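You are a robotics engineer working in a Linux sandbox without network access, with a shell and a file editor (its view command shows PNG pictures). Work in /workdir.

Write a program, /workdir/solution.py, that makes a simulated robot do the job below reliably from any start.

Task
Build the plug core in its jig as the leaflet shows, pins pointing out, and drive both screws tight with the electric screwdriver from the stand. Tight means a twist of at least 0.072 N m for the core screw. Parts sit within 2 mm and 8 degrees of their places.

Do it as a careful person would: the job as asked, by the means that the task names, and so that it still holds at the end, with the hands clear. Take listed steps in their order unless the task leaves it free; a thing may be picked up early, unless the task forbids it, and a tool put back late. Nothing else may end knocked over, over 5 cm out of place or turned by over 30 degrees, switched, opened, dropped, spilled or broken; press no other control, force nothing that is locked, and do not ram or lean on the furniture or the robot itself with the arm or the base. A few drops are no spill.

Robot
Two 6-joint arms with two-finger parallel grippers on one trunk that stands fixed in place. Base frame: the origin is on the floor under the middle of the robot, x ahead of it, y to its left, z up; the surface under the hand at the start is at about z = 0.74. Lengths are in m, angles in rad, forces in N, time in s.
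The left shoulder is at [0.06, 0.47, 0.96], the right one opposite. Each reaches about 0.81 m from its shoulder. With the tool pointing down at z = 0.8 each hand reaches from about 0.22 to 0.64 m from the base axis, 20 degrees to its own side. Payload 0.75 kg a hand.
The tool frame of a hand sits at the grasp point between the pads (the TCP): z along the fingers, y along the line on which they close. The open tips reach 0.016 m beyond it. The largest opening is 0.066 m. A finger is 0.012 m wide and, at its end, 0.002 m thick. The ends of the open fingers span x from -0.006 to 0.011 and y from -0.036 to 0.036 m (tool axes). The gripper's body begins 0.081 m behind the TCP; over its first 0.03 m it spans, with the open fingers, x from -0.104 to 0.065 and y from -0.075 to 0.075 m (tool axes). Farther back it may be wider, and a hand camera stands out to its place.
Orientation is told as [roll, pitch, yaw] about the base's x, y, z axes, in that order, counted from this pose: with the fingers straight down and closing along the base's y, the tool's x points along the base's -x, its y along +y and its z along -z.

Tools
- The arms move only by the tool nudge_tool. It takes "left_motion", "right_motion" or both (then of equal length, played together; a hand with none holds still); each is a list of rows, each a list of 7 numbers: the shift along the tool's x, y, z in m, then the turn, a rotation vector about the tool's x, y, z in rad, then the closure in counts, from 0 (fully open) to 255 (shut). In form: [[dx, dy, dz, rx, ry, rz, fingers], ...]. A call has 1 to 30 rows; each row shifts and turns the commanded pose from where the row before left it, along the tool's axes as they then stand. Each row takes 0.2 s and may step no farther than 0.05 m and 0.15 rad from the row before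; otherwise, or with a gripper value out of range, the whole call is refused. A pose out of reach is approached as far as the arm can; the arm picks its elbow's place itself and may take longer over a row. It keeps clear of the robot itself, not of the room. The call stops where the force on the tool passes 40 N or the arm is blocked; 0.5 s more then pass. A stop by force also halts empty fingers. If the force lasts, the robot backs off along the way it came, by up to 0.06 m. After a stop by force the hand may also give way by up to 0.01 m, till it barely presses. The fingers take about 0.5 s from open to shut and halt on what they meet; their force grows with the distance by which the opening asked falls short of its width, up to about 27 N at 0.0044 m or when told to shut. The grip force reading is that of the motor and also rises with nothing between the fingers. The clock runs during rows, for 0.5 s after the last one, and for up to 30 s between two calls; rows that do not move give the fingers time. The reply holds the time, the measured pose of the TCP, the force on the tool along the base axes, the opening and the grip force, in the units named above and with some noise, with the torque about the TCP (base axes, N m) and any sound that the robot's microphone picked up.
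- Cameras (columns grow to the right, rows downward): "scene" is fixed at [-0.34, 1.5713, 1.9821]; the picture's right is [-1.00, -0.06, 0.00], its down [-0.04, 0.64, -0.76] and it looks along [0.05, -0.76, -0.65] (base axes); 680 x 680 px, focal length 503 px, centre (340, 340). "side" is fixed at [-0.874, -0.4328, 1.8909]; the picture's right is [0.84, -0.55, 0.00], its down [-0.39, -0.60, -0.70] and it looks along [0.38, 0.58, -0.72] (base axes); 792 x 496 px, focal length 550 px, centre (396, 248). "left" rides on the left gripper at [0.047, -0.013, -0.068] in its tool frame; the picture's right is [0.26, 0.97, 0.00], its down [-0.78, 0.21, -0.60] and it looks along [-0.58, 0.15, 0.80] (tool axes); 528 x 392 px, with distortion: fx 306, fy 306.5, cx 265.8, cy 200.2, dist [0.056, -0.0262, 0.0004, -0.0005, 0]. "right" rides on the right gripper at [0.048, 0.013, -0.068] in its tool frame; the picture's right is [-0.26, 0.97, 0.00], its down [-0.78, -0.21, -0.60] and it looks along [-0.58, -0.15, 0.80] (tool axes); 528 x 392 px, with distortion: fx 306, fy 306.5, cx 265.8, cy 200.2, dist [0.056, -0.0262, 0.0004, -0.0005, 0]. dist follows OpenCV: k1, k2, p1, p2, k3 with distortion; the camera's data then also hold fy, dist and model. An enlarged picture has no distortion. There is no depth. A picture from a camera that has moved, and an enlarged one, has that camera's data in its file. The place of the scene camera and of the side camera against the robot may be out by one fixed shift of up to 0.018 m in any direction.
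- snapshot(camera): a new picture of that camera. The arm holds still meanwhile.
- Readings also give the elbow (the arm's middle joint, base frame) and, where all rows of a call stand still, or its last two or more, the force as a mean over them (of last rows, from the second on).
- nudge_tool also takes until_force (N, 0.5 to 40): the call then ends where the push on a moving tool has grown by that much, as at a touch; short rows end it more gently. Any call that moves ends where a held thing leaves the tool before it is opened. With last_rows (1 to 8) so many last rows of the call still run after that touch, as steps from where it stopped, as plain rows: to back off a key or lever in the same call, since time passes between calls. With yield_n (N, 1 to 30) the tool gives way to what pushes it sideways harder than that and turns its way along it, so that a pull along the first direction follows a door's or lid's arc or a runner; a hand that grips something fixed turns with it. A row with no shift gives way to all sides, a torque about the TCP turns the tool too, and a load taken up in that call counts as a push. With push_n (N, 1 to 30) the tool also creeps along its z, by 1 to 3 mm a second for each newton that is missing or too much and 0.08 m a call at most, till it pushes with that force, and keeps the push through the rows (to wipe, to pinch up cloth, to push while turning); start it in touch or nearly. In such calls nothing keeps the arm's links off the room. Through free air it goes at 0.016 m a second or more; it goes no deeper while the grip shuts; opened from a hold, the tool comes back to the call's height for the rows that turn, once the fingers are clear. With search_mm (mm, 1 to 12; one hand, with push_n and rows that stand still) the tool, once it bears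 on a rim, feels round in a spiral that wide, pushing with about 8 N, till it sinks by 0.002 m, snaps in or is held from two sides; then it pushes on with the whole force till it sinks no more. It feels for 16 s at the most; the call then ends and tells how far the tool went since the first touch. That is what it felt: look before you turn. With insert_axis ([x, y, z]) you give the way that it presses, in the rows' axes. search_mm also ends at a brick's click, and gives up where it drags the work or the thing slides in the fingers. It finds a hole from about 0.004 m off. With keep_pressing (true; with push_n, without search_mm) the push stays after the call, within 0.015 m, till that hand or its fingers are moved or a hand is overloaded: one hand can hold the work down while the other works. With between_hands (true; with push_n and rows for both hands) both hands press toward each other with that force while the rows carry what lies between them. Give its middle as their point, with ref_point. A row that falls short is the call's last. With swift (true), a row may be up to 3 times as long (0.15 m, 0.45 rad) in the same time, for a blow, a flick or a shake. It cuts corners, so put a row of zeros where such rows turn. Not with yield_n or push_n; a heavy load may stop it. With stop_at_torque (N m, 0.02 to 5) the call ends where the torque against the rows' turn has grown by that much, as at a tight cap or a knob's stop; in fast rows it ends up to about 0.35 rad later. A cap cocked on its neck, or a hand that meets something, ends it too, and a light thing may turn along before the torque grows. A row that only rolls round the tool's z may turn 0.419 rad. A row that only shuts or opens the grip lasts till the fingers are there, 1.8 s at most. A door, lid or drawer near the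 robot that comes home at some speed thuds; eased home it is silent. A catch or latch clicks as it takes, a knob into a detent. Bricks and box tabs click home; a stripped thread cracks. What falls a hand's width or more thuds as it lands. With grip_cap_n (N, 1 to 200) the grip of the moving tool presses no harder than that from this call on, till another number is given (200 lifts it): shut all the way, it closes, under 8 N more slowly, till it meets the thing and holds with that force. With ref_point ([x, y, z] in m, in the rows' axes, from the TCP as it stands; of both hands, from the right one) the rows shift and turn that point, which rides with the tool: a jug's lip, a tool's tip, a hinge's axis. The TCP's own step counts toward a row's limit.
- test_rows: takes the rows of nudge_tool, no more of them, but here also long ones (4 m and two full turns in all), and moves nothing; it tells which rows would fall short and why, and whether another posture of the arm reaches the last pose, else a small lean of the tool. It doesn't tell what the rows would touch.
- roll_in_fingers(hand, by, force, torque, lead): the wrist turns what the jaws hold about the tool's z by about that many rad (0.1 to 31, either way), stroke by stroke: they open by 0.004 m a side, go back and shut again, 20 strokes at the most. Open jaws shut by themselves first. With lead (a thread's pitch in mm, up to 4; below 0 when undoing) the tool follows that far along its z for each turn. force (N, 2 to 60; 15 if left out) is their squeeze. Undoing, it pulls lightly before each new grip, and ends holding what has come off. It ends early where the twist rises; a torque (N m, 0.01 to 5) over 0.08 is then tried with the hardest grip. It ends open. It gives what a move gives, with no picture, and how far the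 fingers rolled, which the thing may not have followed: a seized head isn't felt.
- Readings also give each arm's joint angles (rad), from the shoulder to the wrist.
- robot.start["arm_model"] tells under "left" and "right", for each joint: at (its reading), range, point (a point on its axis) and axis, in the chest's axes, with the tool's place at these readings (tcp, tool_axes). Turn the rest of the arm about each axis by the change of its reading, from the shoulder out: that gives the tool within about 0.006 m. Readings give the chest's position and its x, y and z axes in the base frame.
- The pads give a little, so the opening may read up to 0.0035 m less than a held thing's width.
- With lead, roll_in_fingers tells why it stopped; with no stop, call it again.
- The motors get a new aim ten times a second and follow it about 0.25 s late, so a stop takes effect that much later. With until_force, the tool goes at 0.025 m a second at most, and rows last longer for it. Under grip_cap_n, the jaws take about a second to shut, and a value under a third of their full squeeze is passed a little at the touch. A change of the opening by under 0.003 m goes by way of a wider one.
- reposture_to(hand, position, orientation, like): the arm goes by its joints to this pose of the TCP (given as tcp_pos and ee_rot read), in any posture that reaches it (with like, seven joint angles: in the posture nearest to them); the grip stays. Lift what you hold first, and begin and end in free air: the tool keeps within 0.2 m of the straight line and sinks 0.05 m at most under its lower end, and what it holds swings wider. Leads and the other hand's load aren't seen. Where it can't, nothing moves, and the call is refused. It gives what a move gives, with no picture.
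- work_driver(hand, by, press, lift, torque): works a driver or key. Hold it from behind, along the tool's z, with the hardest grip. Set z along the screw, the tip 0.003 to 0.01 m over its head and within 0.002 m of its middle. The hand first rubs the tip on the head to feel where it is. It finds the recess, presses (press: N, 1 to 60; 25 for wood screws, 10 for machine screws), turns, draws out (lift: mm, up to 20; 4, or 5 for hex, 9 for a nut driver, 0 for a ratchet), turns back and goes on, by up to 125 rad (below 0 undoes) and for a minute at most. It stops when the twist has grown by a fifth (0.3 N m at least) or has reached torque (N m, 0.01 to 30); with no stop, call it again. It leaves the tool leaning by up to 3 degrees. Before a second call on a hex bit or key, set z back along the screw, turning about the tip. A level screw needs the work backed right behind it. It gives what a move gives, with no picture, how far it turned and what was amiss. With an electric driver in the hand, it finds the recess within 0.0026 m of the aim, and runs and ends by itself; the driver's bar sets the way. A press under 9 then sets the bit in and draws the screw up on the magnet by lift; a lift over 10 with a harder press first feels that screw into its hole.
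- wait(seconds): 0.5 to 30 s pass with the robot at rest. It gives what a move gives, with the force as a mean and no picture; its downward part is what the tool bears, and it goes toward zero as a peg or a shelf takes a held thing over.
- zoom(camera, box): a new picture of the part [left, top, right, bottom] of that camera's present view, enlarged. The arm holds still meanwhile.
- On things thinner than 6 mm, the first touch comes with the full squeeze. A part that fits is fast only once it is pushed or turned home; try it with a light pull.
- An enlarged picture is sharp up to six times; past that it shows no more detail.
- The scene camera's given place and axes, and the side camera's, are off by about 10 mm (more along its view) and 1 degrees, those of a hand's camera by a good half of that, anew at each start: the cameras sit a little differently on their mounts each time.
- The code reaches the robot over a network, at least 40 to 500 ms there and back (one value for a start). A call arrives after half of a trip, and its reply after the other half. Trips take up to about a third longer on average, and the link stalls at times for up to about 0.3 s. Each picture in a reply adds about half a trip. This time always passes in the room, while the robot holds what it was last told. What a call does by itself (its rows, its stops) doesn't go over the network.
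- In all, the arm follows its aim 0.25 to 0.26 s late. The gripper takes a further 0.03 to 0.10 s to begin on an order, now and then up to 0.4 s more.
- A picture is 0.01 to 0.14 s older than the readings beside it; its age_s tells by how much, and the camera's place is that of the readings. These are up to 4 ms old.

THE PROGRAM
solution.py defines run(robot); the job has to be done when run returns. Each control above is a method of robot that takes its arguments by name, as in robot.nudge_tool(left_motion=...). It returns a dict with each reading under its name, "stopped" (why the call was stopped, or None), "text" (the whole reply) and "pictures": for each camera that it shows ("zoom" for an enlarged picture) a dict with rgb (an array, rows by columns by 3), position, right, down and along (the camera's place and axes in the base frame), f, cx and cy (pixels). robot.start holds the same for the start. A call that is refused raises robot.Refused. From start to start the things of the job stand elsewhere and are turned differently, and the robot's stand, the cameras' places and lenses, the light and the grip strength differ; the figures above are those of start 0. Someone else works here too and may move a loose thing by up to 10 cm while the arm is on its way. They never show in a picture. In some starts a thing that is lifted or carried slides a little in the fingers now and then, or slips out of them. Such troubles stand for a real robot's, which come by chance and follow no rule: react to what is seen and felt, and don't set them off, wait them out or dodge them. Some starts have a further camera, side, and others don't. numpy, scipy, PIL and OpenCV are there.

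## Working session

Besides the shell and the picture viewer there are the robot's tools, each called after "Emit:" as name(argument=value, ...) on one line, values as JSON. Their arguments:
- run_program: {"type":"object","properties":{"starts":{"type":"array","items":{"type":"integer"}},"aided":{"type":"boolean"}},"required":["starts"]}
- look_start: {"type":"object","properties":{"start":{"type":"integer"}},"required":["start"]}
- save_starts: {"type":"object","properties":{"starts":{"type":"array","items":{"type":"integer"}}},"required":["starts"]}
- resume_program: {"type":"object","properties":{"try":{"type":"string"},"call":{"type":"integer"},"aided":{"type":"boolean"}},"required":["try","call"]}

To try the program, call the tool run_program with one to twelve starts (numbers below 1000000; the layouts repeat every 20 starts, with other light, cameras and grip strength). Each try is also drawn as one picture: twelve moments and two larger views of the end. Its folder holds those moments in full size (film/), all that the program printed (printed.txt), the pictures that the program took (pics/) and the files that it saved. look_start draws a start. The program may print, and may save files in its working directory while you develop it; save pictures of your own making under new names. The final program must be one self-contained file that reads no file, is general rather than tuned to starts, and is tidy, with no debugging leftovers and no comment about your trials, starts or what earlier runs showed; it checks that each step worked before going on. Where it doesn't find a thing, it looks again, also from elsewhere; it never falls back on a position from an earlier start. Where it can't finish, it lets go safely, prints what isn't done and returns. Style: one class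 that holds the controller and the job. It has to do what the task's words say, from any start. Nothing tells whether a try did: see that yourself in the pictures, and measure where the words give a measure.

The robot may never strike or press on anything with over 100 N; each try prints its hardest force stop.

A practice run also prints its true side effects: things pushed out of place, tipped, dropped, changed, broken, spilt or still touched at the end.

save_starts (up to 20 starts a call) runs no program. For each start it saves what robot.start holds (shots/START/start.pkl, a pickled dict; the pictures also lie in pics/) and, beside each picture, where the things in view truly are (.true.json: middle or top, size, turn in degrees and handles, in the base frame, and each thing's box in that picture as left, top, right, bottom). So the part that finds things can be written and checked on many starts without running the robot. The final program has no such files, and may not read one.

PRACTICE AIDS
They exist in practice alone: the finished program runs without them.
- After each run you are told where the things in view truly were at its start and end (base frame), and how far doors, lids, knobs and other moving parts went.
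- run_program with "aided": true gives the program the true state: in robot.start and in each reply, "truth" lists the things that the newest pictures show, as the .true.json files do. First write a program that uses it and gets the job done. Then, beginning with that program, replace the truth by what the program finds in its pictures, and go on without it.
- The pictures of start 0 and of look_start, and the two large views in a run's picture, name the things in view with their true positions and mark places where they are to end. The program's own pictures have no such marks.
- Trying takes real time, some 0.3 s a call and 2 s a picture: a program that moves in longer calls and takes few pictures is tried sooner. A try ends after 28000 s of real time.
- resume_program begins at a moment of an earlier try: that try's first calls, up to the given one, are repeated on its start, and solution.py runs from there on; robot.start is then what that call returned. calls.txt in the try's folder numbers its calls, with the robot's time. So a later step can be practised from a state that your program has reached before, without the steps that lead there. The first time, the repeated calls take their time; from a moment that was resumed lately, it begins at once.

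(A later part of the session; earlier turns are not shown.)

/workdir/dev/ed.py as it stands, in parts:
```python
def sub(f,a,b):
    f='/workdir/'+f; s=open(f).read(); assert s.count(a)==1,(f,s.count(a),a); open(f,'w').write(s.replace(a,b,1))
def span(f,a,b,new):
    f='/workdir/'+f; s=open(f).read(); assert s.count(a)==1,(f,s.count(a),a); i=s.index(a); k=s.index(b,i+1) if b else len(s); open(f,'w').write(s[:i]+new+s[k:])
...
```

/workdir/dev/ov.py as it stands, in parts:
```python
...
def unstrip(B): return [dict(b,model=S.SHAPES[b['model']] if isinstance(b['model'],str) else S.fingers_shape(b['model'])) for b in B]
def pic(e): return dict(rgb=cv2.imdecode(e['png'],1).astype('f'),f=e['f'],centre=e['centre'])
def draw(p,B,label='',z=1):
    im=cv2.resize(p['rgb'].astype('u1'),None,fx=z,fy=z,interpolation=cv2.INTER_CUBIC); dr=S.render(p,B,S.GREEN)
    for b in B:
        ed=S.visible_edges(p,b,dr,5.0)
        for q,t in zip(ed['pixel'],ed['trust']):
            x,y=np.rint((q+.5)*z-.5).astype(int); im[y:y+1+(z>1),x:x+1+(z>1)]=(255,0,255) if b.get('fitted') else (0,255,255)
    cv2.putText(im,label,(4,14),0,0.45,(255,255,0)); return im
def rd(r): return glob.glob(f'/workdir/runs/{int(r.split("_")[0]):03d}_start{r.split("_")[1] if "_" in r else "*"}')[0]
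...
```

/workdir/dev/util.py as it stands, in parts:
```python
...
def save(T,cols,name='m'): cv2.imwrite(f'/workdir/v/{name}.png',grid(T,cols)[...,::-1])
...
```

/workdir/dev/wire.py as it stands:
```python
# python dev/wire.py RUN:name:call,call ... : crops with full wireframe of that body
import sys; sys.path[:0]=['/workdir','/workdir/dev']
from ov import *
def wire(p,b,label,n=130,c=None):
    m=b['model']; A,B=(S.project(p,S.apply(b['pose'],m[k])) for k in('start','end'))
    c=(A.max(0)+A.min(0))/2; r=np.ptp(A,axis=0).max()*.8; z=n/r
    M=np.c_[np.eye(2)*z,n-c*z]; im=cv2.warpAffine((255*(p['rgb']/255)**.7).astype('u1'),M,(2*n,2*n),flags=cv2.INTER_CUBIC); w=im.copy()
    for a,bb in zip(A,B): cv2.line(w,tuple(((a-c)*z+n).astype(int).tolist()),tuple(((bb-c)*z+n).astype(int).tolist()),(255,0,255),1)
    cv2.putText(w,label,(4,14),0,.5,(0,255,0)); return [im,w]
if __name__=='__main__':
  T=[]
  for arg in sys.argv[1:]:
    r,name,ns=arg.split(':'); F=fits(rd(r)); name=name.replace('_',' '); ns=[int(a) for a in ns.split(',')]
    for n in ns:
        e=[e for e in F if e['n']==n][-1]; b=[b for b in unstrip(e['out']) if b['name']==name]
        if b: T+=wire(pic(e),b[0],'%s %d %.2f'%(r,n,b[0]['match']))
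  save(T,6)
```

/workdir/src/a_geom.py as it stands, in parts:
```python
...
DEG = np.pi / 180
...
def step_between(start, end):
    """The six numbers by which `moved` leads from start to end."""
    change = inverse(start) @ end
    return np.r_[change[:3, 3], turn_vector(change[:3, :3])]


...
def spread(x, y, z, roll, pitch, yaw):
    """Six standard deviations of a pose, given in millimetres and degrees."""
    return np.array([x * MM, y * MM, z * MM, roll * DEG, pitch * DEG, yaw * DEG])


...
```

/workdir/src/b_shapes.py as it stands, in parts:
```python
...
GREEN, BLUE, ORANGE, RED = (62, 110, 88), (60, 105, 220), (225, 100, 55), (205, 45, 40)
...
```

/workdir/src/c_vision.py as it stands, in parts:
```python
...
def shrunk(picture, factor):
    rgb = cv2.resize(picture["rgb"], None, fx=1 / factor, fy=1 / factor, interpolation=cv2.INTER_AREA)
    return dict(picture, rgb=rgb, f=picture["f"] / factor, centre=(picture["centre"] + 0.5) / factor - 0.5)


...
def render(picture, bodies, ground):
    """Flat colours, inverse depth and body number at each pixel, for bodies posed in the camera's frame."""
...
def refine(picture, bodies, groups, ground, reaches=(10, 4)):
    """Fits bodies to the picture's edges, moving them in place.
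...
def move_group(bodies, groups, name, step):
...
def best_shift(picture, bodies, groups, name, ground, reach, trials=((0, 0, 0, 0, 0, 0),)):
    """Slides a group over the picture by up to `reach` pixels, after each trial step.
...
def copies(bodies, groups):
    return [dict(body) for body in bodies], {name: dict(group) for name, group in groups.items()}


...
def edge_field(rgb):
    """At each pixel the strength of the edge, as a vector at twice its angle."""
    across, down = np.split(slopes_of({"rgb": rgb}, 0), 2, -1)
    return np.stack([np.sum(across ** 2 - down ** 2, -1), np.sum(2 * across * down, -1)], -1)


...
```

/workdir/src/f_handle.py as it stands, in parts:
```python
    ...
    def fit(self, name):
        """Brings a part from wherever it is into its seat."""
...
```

```bash
cd /workdir && cat dev/ed.py && cat >> src/c_vision.py <<'EOF'


def fit_in_fingers(picture, bodies, groups, name):
    """Fits a held thing that may have slid or swung between the pads; the less change, the likelier."""
    def edges_of(rgb):
        return cv2.GaussianBlur(edge_field(rgb), (0, 0), 0.7)

    def mismatch(scene):
        return np.sum((edges - edges_of(render(small, scene, GREEN)[0])) ** 2)

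    small, fits = shrunk(picture, 2), []
    edges = edges_of(small["rgb"])
    without = mismatch([body for body in bodies if body["name"] != name])
    slides = [spread(slide, 0, 0, 0, 0, 0) for slide in np.arange(-8, 8.1, 0.5)]
    for tilt in (0, -5, 5, -11, 11, -18, 18, -26, 26, -36, 36, -50, 50):
        scene = copies(bodies, groups)
        move_group(*scene, name, spread(0, 0, 0, 0, tilt, 0))
        move_group(*scene, name, best_shift(small, *scene, name, GREEN, 2, slides)[1])
        scene[1][name]["step"] = np.zeros(6)
        refine(small, *scene, GREEN, (5, 3))
        refine(picture, *scene, GREEN, (4, 3))
        swing = abs(step_between(groups[name]["pose"], scene[1][name]["pose"])[4])
        body = next(body for body in scene[0] if body["name"] == name)
        fits.append(((without - mismatch(scene[0])) * (1 - 0.1 * np.tanh(swing / (10 * DEG))), body))
        DEBUG.append((tilt, without - mismatch(scene[0]), step_between(groups[name]["pose"], scene[1][name]["pose"]), body["match"]))
    return max(fits, key=lambda fit: fit[0])[1]
DEBUG=[]
EOF
tail -40 src/c_vision.py | head -16; ./mk full; cat > dev/hold.py <<'EOF'
import sys; sys.path[:0]=['/workdir','/workdir/dev']
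from wire import *
import time
T=[]
for arg in sys.argv[1:]:
    r,name,ns=arg.split(':'); F=fits(rd(r)); name=name.replace('_',' ')
    for n in map(int,ns.split(',')):
        e=[e for e in F if e['n']==n][0]; p=pic(e)
        B=[dict(a if a['name']==name else b,groups=[name]*(a['name']==name),fitted=a['name']==name) for a,b in zip(unstrip(e['bodies']),unstrip(e['out']))]
        G={name:dict(e['groups'][name],spread=S.HELD,groups=[name])}; S.DEBUG.clear(); t=time.time()
        b=S.fit_in_fingers(p,B,G,name); D=sorted(S.DEBUG,key=lambda d:-d[1]); U=[]
        for d in D:
            if all(abs(d[2][4]-u[2][4])>.04 or abs(d[2][0]-u[2][0])>.001 for u in U): U.append(d)
        print(r,name,n,'%.1fs'%(time.time()-t),*['%.0f %+.1f/%+.0f m%.2f;'%(d[1],d[2][0]*1e3,d[2][4]/S.DEG,d[3]) for d in [S.DEBUG[0]]+U[:4]])
        T+=wire(p,b,'%s %d %.2f'%(r,n,b['match'])) if name!='driver' else [cv2.resize(draw(p,[B[0],b]),(260,260))]*2
save(T,6)
EOF
python dev/hold.py 32_27:divider:375,278 32_41:carrier:536,415 32_29:cutout:544,537 32_30:divider:264 32_32:divider:271 32_36:cutout:338 32_42:cutout:356 32_41:divider:308 32_42:driver:659
```

```text
def sub(f,a,b):
    f='/workdir/'+f; s=open(f).read(); assert s.count(a)==1,(f,s.count(a),a); open(f,'w').write(s.replace(a,b,1))
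def span(f,a,b,new):
    f='/workdir/'+f; s=open(f).read(); assert s.count(a)==1,(f,s.count(a),a); i=s.index(a); k=s.index(b,i+1) if b else len(s); open(f,'w').write(s[:i]+new+s[k:])
A,B,C,D,E,F,G,H='src/a_geom.py src/b_shapes.py src/c_vision.py src/d_arm.py src/e_job.py src/f_handle.py src/g_drive.py dev/harness.py'.split()
    weights, pulls, found = np.zeros((6, 6)), np.zeros(6), []
    for look in looks:
        to_camera = inverse(look["camera"])
        pivot = facing(apply(to_camera, middle))
        body = {"name": "sought", "model": model, "pose": to_camera @ pose, "groups": ["sought"], "fitted": True}
        bodies, groups = track(look, [*look["bodies"], body],
                               {"sought": {"pose": pivot, "spread": doubt, "step": np.zeros(6)}})
        axes = np.kron(np.eye(2), (look["camera"] @ pivot)[:3, :3])
        weight = axes / spread(1, 1, 8, 3, 3, 1) ** 2 * (0.01 + bodies[-1]["match"] ** 4)
        weights, pulls = weights + weight @ axes.T, pulls + weight @ groups["sought"]["step"]
        found.append(bodies[-1])
    step = np.linalg.solve(weights, pulls)
    return frame(turn(step[3:]), middle + step[:3]) @ frame(None, -middle) @ pose, found


def fit_in_fingers(picture, bodies, groups, name):
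32_27 divider 375 1.8s -35 +2.9/-1 m0.48; 139 +1.2/+36 m0.85; 98 +3.7/+21 m0.55; 48 -0.5/+47 m0.46; 22 -0.3/-50 m0.60;
32_27 divider 278 1.7s 48 -2.3/+2 m0.56; 156 +0.1/-11 m0.83; 89 +2.6/-24 m0.79; 49 -2.2/+2 m0.61; -58 -1.4/+18 m0.64;
32_41 carrier 536 1.7s 286 -0.1/-1 m0.82; 405 -0.5/-18 m0.88; 345 -0.4/-25 m0.80; 313 -0.1/-2 m0.83; 308 -0.1/-11 m0.85;
32_41 carrier 415 1.7s 179 +0.8/+6 m0.79; 320 +0.2/-21 m0.80; 305 +0.3/-8 m0.79; 259 +0.5/-3 m0.82; 179 -0.2/-36 m0.77;
32_29 cutout 544 1.2s -28 -3.0/-1 m0.78; 46 -2.4/+10 m0.75; 40 -2.8/+13 m0.79; -14 -0.6/-18 m0.67; -23 -2.4/+20 m0.66;
32_29 cutout 537 1.6s -15 -8.0/+7 m0.63; 73 -6.1/+32 m0.72; 52 +1.5/-11 m0.70; 52 -6.2/+35 m0.70; 41 +1.1/-54 m0.73;
32_30 divider 264 1.5s 269 +0.5/-1 m0.93; 277 +0.5/-1 m0.93; 139 -1.2/+10 m0.62; 130 +0.1/-6 m0.82; 118 +3.7/-49 m0.59;
32_32 divider 271 1.3s 155 -1.7/-4 m0.60; 240 -1.0/-11 m0.82; 196 -1.2/-6 m0.66; 136 -3.7/+4 m0.58; 108 -0.1/+23 m0.76;
32_36 cutout 338 1.2s 19 -0.9/-3 m0.96; 30 -1.3/+0 m0.94; 23 -0.9/-3 m0.96; 3 -6.0/+54 m0.62; -30 -1.1/-27 m0.80;
32_42 cutout 356 1.6s -1 +1.4/+8 m0.91; 18 +6.8/-32 m0.55; 7 +1.1/-3 m0.76; 2 +1.5/+11 m0.92; -1 +1.4/+8 m0.91;
32_41 divider 308 1.6s 102 +2.3/+2 m0.94; 104 +2.3/+2 m0.93; 75 +1.4/+10 m0.92; 73 +1.6/+5 m0.89; 59 +1.7/+19 m0.90;
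32_42 driver 659 2.3s 568 +0.2/-1 m0.59; 634 -5.6/+9 m0.59; 587 -7.1/+13 m0.62; 584 +1.0/-8 m0.72; 568 +0.2/-1 m0.59;
```

View /workdir/v/m.png

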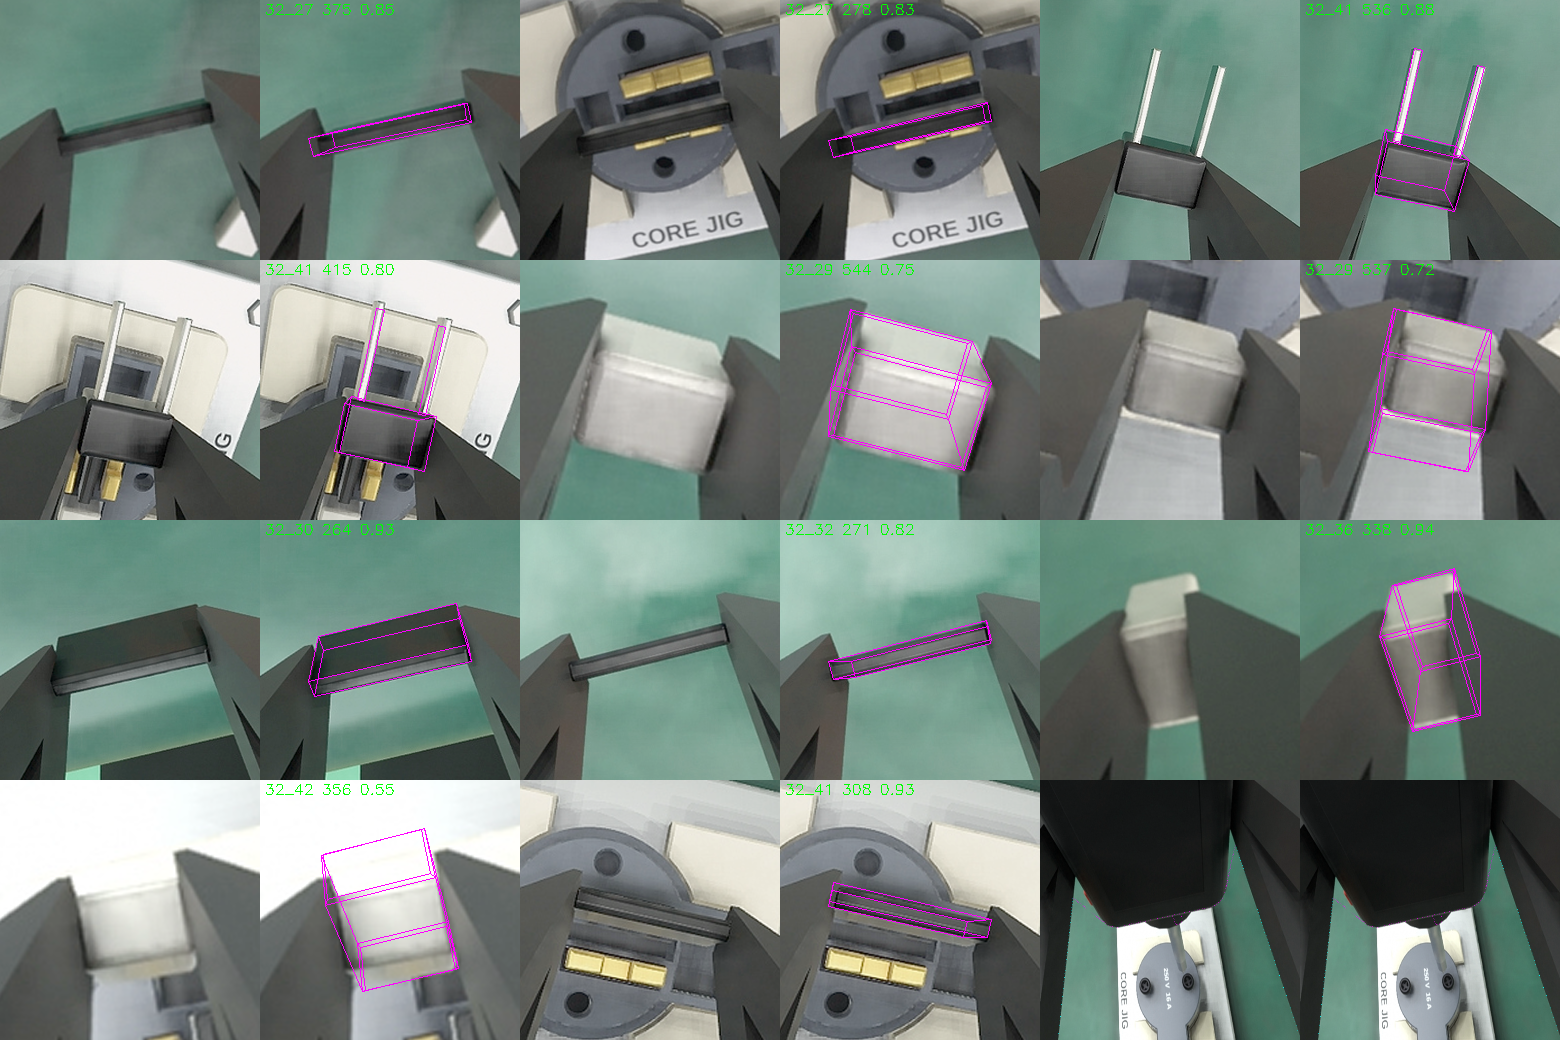

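```bash
cd /workdir/dev && python - <<'EOF'
from ed import *
span(C,'def fit_in_fingers',None,'''def fit_in_fingers(picture, bodies, groups, name):
    """Fits a held thing that may have slid or swung between the pads; the less it has swung, the likelier.

    A glossy face may have any colour, so the fits are judged by where edges run, whatever their colours.
    """
    def explained(scene):
        drawn = edge_field(render(small, scene, GREEN)[0])
        return np.sum(drawn * (edges - 0.08 * drawn))

    small, fits = shrunk(picture, 2), []
    edges = edge_field(small["rgb"])
    others = [body for body in bodies if body["name"] != name]
    slides = [spread(slide, 0, 0, 0, 0, 0) for slide in np.arange(-8, 8.1, 0.5)]
    for tilt in (0, -5, 5, -11, 11, -18, 18, -26, 26, -36, 36, -50, 50):
        scene = copies(bodies, groups)
        move_group(*scene, name, spread(0, 0, 0, 0, tilt, 0))
        move_group(*scene, name, best_shift(small, *scene, name, GREEN, 2, slides)[1])
        scene[1][name]["step"] = np.zeros(6)
        refine(small, *scene, GREEN, (5, 3))
        refine(picture, *scene, GREEN, (4, 3))
        swing = abs(step_between(groups[name]["pose"], scene[1][name]["pose"])[4])
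        body = next(body for body in scene[0] if body["name"] == name)
        painted = dict(body, model=dict(body["model"], colour=255 * abs(body["model"]["normal"])))
        gain = explained([*others, painted]) - explained(others)
        fits.append((gain * (1 - 0.1 * np.tanh(swing / (10 * DEG))), body))
        DEBUG.append((tilt, gain, step_between(groups[name]["pose"], scene[1][name]["pose"]), body["match"]))
    return max(fits, key=lambda fit: fit[0])[1]
DEBUG=[]
''')
sub('dev/hold.py',"spread=S.HELD,","spread=S.HELD if name!='driver' else S.spread(3,.3,3,.3,3,.5),")
sub('dev/hold.py',"'%.0f %+.1f/%+.0f m%.2f;'%(d[1],d[2][0]*1e3,","'%.0f %+.1f/%+.1f/%+.0f m%.2f;'%(d[1],d[2][0]*1e3,d[2][2]*1e3,")
EOF
cd ..; ./mk full; python dev/hold.py 32_27:divider:375,278 32_41:carrier:536,415 32_29:cutout:544,537 32_30:divider:264 32_32:divider:271 32_36:cutout:338 32_42:cutout:356 32_41:divider:308 32_42:driver:659
```

```text
32_27 divider 375 1.8s 42 +2.9/-0.0/-1 m0.48; 108 +1.2/-0.9/+36 m0.85; 101 +3.7/-1.2/+21 m0.55; 82 +0.0/+0.1/-38 m0.62; 74 -0.5/+0.7/+47 m0.46;
32_27 divider 278 1.8s 51 -2.3/+0.0/+2 m0.56; 127 +0.1/+0.0/-11 m0.83; 68 +2.6/+1.1/-24 m0.79; 65 -2.2/+0.2/+2 m0.61; -14 -1.4/+0.7/+18 m0.64;
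32_41 carrier 536 1.6s 453 -0.1/+0.1/-1 m0.82; 491 -0.5/-0.3/-18 m0.88; 468 +0.0/+0.0/+0 m0.82; 455 -0.1/-0.1/-11 m0.85; 415 -0.4/-0.4/-25 m0.80;
32_41 carrier 415 1.7s 142 +0.8/+0.1/+6 m0.79; 187 +0.2/-0.1/-21 m0.80; 178 +0.1/-0.0/-7 m0.75; 172 +2.0/-0.9/+21 m0.77; 156 +0.5/+0.0/-3 m0.82;
32_29 cutout 544 1.2s 67 -3.0/-0.0/-1 m0.78; 104 -2.8/+0.9/+13 m0.79; 100 -2.4/+0.2/+10 m0.75; 79 -2.4/+1.2/+20 m0.66; 69 -3.1/-0.3/-5 m0.74;
32_29 cutout 537 1.6s -7 -8.0/+0.0/+7 m0.63; 49 -6.1/+2.9/+32 m0.72; 30 -6.2/+4.5/+35 m0.70; 19 +0.9/+0.5/-29 m0.59; 11 +1.1/+1.3/-54 m0.73;
32_30 divider 264 1.3s 287 +0.5/+0.0/-1 m0.93; 301 +0.5/+0.0/-1 m0.93; 215 +0.1/+0.0/-6 m0.82; 168 -1.2/+0.1/+10 m0.62; 154 -0.4/-0.1/-12 m0.79;
32_32 divider 271 1.2s 158 -1.7/-0.0/-4 m0.60; 238 -1.0/-0.3/-11 m0.82; 209 -1.2/-0.1/-6 m0.66; 204 -1.6/-0.7/-28 m0.75; 201 -0.1/-0.1/+23 m0.76;
32_36 cutout 338 1.1s 81 -0.9/+0.0/-3 m0.96; 101 -1.3/+0.2/-0 m0.91; 81 -0.9/+0.0/-3 m0.96; 61 -6.0/+6.2/+54 m0.62; 42 -1.1/-0.5/-27 m0.80;
32_42 cutout 356 1.5s -2 +1.4/+0.1/+8 m0.91; 17 +1.1/+0.1/-3 m0.76; 1 +1.4/-0.5/+18 m0.47; -1 +1.5/-0.1/+11 m0.92; -2 +1.4/+0.1/+8 m0.91;
32_41 divider 308 1.5s 78 +2.3/+0.0/+2 m0.94; 81 +2.3/+0.2/+2 m0.93; 60 +1.4/-0.2/+10 m0.92; 47 +1.7/-0.3/+19 m0.90; 44 +1.6/-0.2/+5 m0.89;
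32_42 driver 659 2.1s 348 +1.7/-1.6/-3 m0.65; 608 -4.1/+4.8/-3 m1.00; 444 -5.6/+4.9/+5 m0.80; 348 +1.7/-1.6/-3 m0.65; 300 +2.4/-0.5/-9 m0.69;
```

View /workdir/v/m.png

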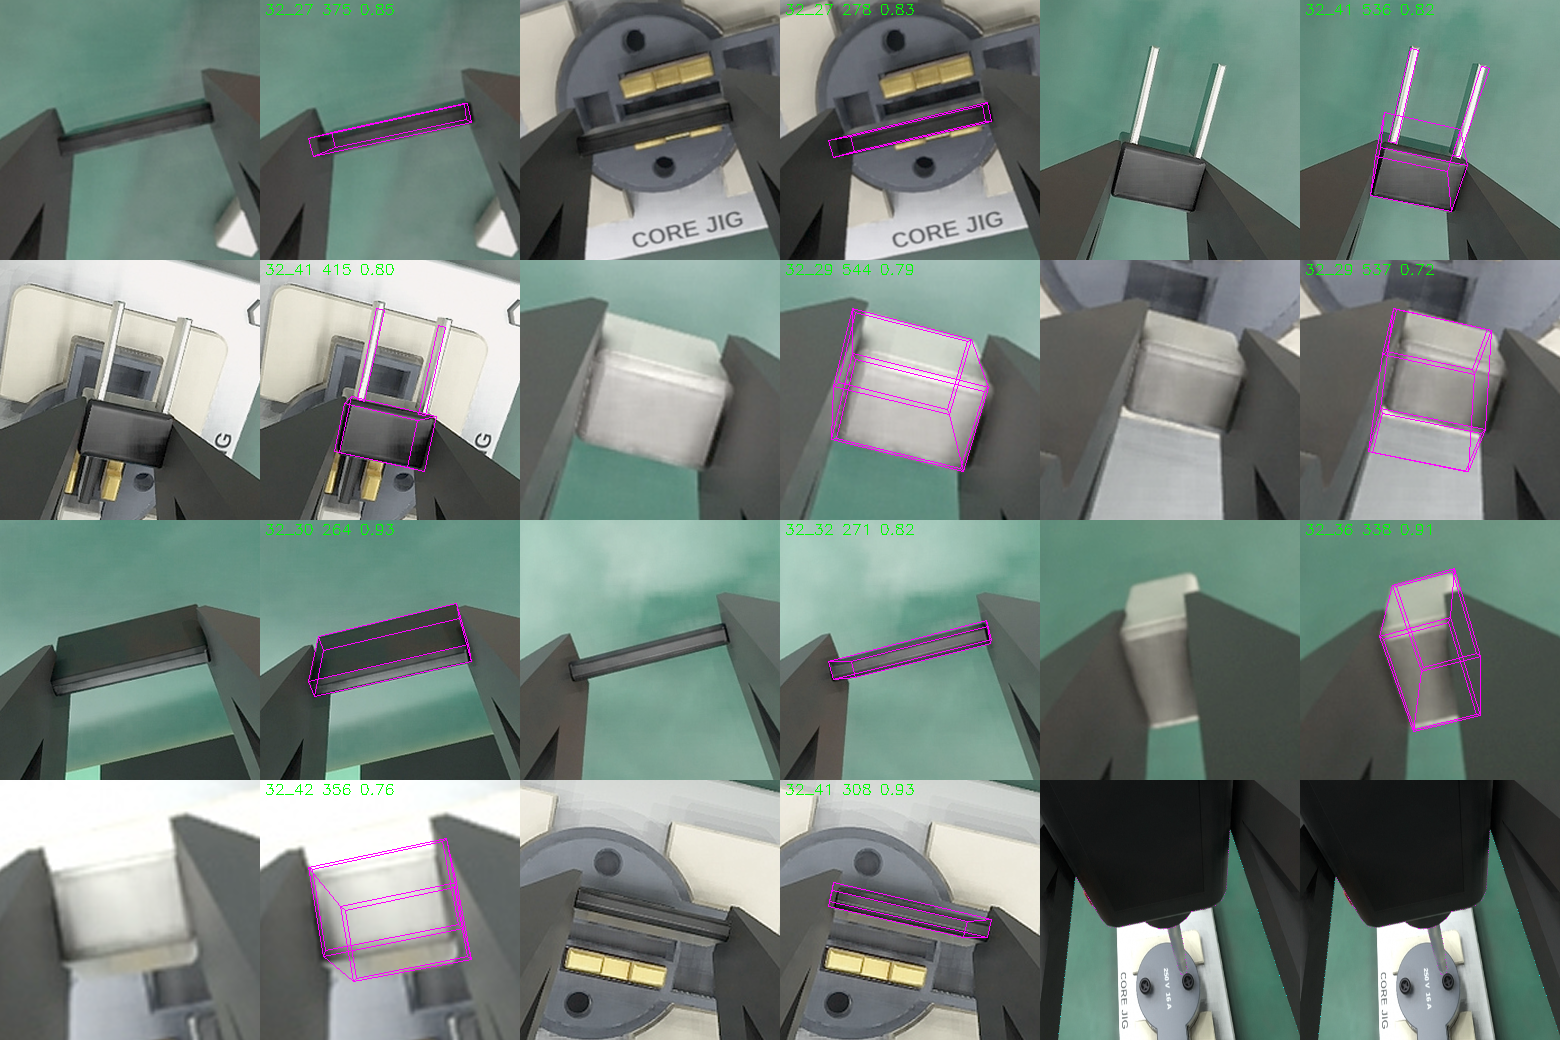

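```bash
cd /workdir && ls && wc -l src/*.py dev/*.py && cat mk && cat src/a_geom.py
```

```text
dev
lg
mk
pics
runs
shots
solution.py
src
start0
v
   186 src/a_geom.py
   112 src/b_shapes.py
   365 src/c_vision.py
   242 src/d_arm.py
   602 src/e_job.py
   401 src/f_handle.py
   149 src/g_drive.py
    55 dev/base.py
    68 dev/bk.py
    22 dev/depth.py
    22 dev/drop.py
    24 dev/e2.py
    27 dev/e3.py
    20 dev/e4.py
    15 dev/e5.py
    13 dev/e6.py
    31 dev/e7.py
    27 dev/e8.py
     5 dev/ed.py
    10 dev/full.py
   103 dev/harness.py
    16 dev/heldstat.py
    16 dev/hold.py
    13 dev/kin.py
    31 dev/lay.py
    11 dev/m1.py
     4 dev/m10.py
    18 dev/m11.py
    14 dev/m12.py
    20 dev/m13.py
    16 dev/m14.py
     9 dev/m2.py
    12 dev/m3.py
    50 dev/m4.py
    20 dev/m5.py
    12 dev/m6.py
    29 dev/m7.py
    18 dev/m8.py
    22 dev/m9.py
    73 dev/mod.py
    16 dev/mont.py
    12 dev/mv.py
    24 dev/ov.py
    15 dev/p1.py
    11 dev/p2.py
    15 dev/p3.py
    11 dev/p4.py
     7 dev/quick.py
    11 dev/st.py
     4 dev/t1.py
     6 dev/t2.py
    12 dev/t3.py
    26 dev/t4.py
    20 dev/t5.py
    28 dev/t6.py
    12 dev/t7.py
     6 dev/t8.py
    12 dev/t9.py
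    23 dev/top.py
    45 dev/util.py
    17 dev/wire.py
  3236 total
#!/bin/bash
cd /workdir; if [ -n "$1" ]; then cat src/[a-y]_*.py dev/harness.py dev/$1.py > solution.py; else cat src/*.py > solution.py; fi; python -c "import solution"
"""Builds the plug core in its jig and drives both screws.

The arms are soft and their readings are off by millimetres and degrees, so every fine move is
steered by the hand's own camera: solid models of the parts are fitted to the edges in its picture.
Lengths are in metres, except that shapes are written down in millimetres.
"""
import itertools

import cv2
import numpy as np
from scipy.spatial.transform import Rotation

MM = 0.001
DEG = np.pi / 180
HANDS = ("left", "right")
TABLE = 0.74
UP = np.array([0.0, 0.0, 1.0])
FINGERS_DOWN = np.diag([-1.0, 1.0, -1.0])


# ---------------------------------------------------------------- poses

def frame(rotation=None, position=(0, 0, 0)):
    pose = np.eye(4)
    if rotation is not None:
        pose[:3, :3] = rotation
    pose[:3, 3] = position
    return pose


def inverse(pose):
    return frame(pose[:3, :3].T, -pose[:3, :3].T @ pose[:3, 3])


def about_y(angle):
    c, s = np.cos(angle), np.sin(angle)
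    return np.array([[c, 0, s], [0, 1, 0], [-s, 0, c]])


def about_z(angle):
    c, s = np.cos(angle), np.sin(angle)
    return np.array([[c, -s, 0], [s, c, 0], [0, 0, 1]])


def turn(vector):
    return Rotation.from_rotvec(vector).as_matrix()


def turn_vector(rotation):
    return Rotation.from_matrix(rotation).as_rotvec()


def apply(pose, points):
    return np.asarray(points) @ pose[:3, :3].T + pose[:3, 3]


def shifted(pose, shift):
    return frame(pose[:3, :3], pose[:3, 3] + shift)


def moved(pose, step):
    """The pose after a shift and a turn (six numbers) along its own axes."""
    return pose @ frame(turn(step[3:]), step[:3])


def step_between(start, end):
    """The six numbers by which `moved` leads from start to end."""
    change = inverse(start) @ end
    return np.r_[change[:3, 3], turn_vector(change[:3, :3])]


def yaw_of(pose):
    return np.arctan2(pose[1, 0], pose[0, 0])


def wrapped(angle):
    return (angle + np.pi) % (2 * np.pi) - np.pi


def length(vector):
    return np.linalg.norm(vector, axis=-1)


def unit(vector):
    return vector / np.maximum(length(vector), 1e-12)[..., None]


def facing(point, side=(1, 0, 0)):
    """A pose at a point of the camera's frame, with its z along the line of sight and its y toward `side`."""
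    across = unit(np.cross(side, point))
    return frame(np.c_[across, np.cross(unit(point), across), unit(point)], point)


def lattice(xs, ys, zs):
    return np.array(list(itertools.product(xs, ys, zs)), float)


def spread(x, y, z, roll, pitch, yaw):
    """Six standard deviations of a pose, given in millimetres and degrees."""
    return np.array([x * MM, y * MM, z * MM, roll * DEG, pitch * DEG, yaw * DEG])


# ---------------------------------------------------------------- solids

def arc(radius, start=0, end=360, centre=(0, 0), count=24):
    angles = np.linspace(start, end, count, endpoint=end - start != 360) * DEG
    return np.c_[np.cos(angles), np.sin(angles)] * radius + centre


def box(x0, x1, y0, y1, radius=0):
    if not radius:
        return np.array([(x1, y1), (x0, y1), (x0, y0), (x1, y0)], float)
    corners = box(x0 + radius, x1 - radius, y0 + radius, y1 - radius)
    return np.vstack([arc(radius, 90 * k, 90 * k + 90, c, 5) for k, c in enumerate(corners)])


def keyhole(radius, nose, half_width):
    angle = np.arcsin(half_width / radius) / DEG
    return np.vstack([arc(radius, angle, 360 - angle, count=36), (nose, -half_width), (nose, half_width)])


def inset(outline, distance):
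    inward = unit(np.roll(outline, -1, 0) - outline)[:, ::-1] * (-1, 1)
    before = np.roll(inward, 1, 0)
    return outline + distance * (inward + before) / (1 + np.sum(inward * before, 1))[:, None]


def prism(outline, z0, z1, colour, top=None, pockets=(), wall=None, trust=(1, 1, 0.3), pose=None, bevel=0):
    """Faces and edges of an upright solid with an anticlockwise outline.

    `top` is the upper outline where it differs, a pocket is (outline, height of its floor, shade),
    and `trust` weighs the upper, upright and lower edges as evidence in a picture.
    """
    pose = np.eye(4) if pose is None else pose
    colour = np.array(colour, float)
    wall = 0.6 * colour if wall is None else np.array(wall, float)
    axis = pose[:3, 2]
    faces, edges = [], []

    def ring(points, z):
        return apply(pose, np.c_[points, np.full(len(points), z)] * MM)

    def add_walls(rings, shades, weights):
        count = len(rings[0])
        bands = [unit(np.cross(np.roll(high, -1, 0) - low, high - np.roll(low, -1, 0)))
                 for low, high in zip(rings, rings[1:])]
        normals = [[-axis] * count, *bands, [axis] * count]
        for (k, low), i in itertools.product(enumerate(rings), range(count)):
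            j = (i + 1) % count
            edges.append((low[i], low[j], normals[k][i], normals[k + 1][i], weights[2 * (2 * k < len(rings))]))
            if k < len(bands):
                high = rings[k + 1]
                faces.append(([np.array([low[i], low[j], high[j], high[i]])], bands[k][i], shades[k]))
                edges.append((low[i], high[i], bands[k][i - 1], bands[k][i], weights[1]))

    rings, shades = [ring(outline, z0 + bevel), ring(outline if top is None else top, z1 - bevel)], [wall]
    if bevel:
        rings, shades = [ring(inset(outline, bevel), z0), *rings, ring(inset(outline, bevel), z1)], [wall, wall, colour]
    add_walls(rings, shades, trust)
    lid = [rings[-1]]
    for rim, floor, shade in pockets:
        lid.append(ring(rim[::-1], z1))
        add_walls([ring(rim[::-1], floor), lid[-1]], [shade * colour], (trust[0], 0, 0))
        faces.append(([ring(rim, floor)], axis, shade * colour))
    faces += [(lid, axis, colour), (rings[:1], -axis, wall)]
    return faces, [edge for edge in edges if edge[4] > 0]


def solid(*prisms):
    """Several prisms as one model, in arrays."""
    faces = [face for part in prisms for face in part[0]]
    edges = [edge for part in prisms for edge in part[1]]
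    loops, count = [], 0
    for face in faces:
        ends = count + np.cumsum([0] + [len(loop) for loop in face[0]])
        loops.append([slice(a, b) for a, b in zip(ends, ends[1:])])
        count = ends[-1]
    model = {"points": np.vstack([loop for face in faces for loop in face[0]]), "loops": loops,
             "centre": np.array([face[0][0].mean(0) for face in faces]),
             "normal": np.array([face[1] for face in faces]),
             "colour": np.array([face[2] for face in faces])}
    for k, key in enumerate(("start", "end", "one side", "other side", "trust")):
        model[key] = np.array([edge[k] for edge in edges])
    return model
```

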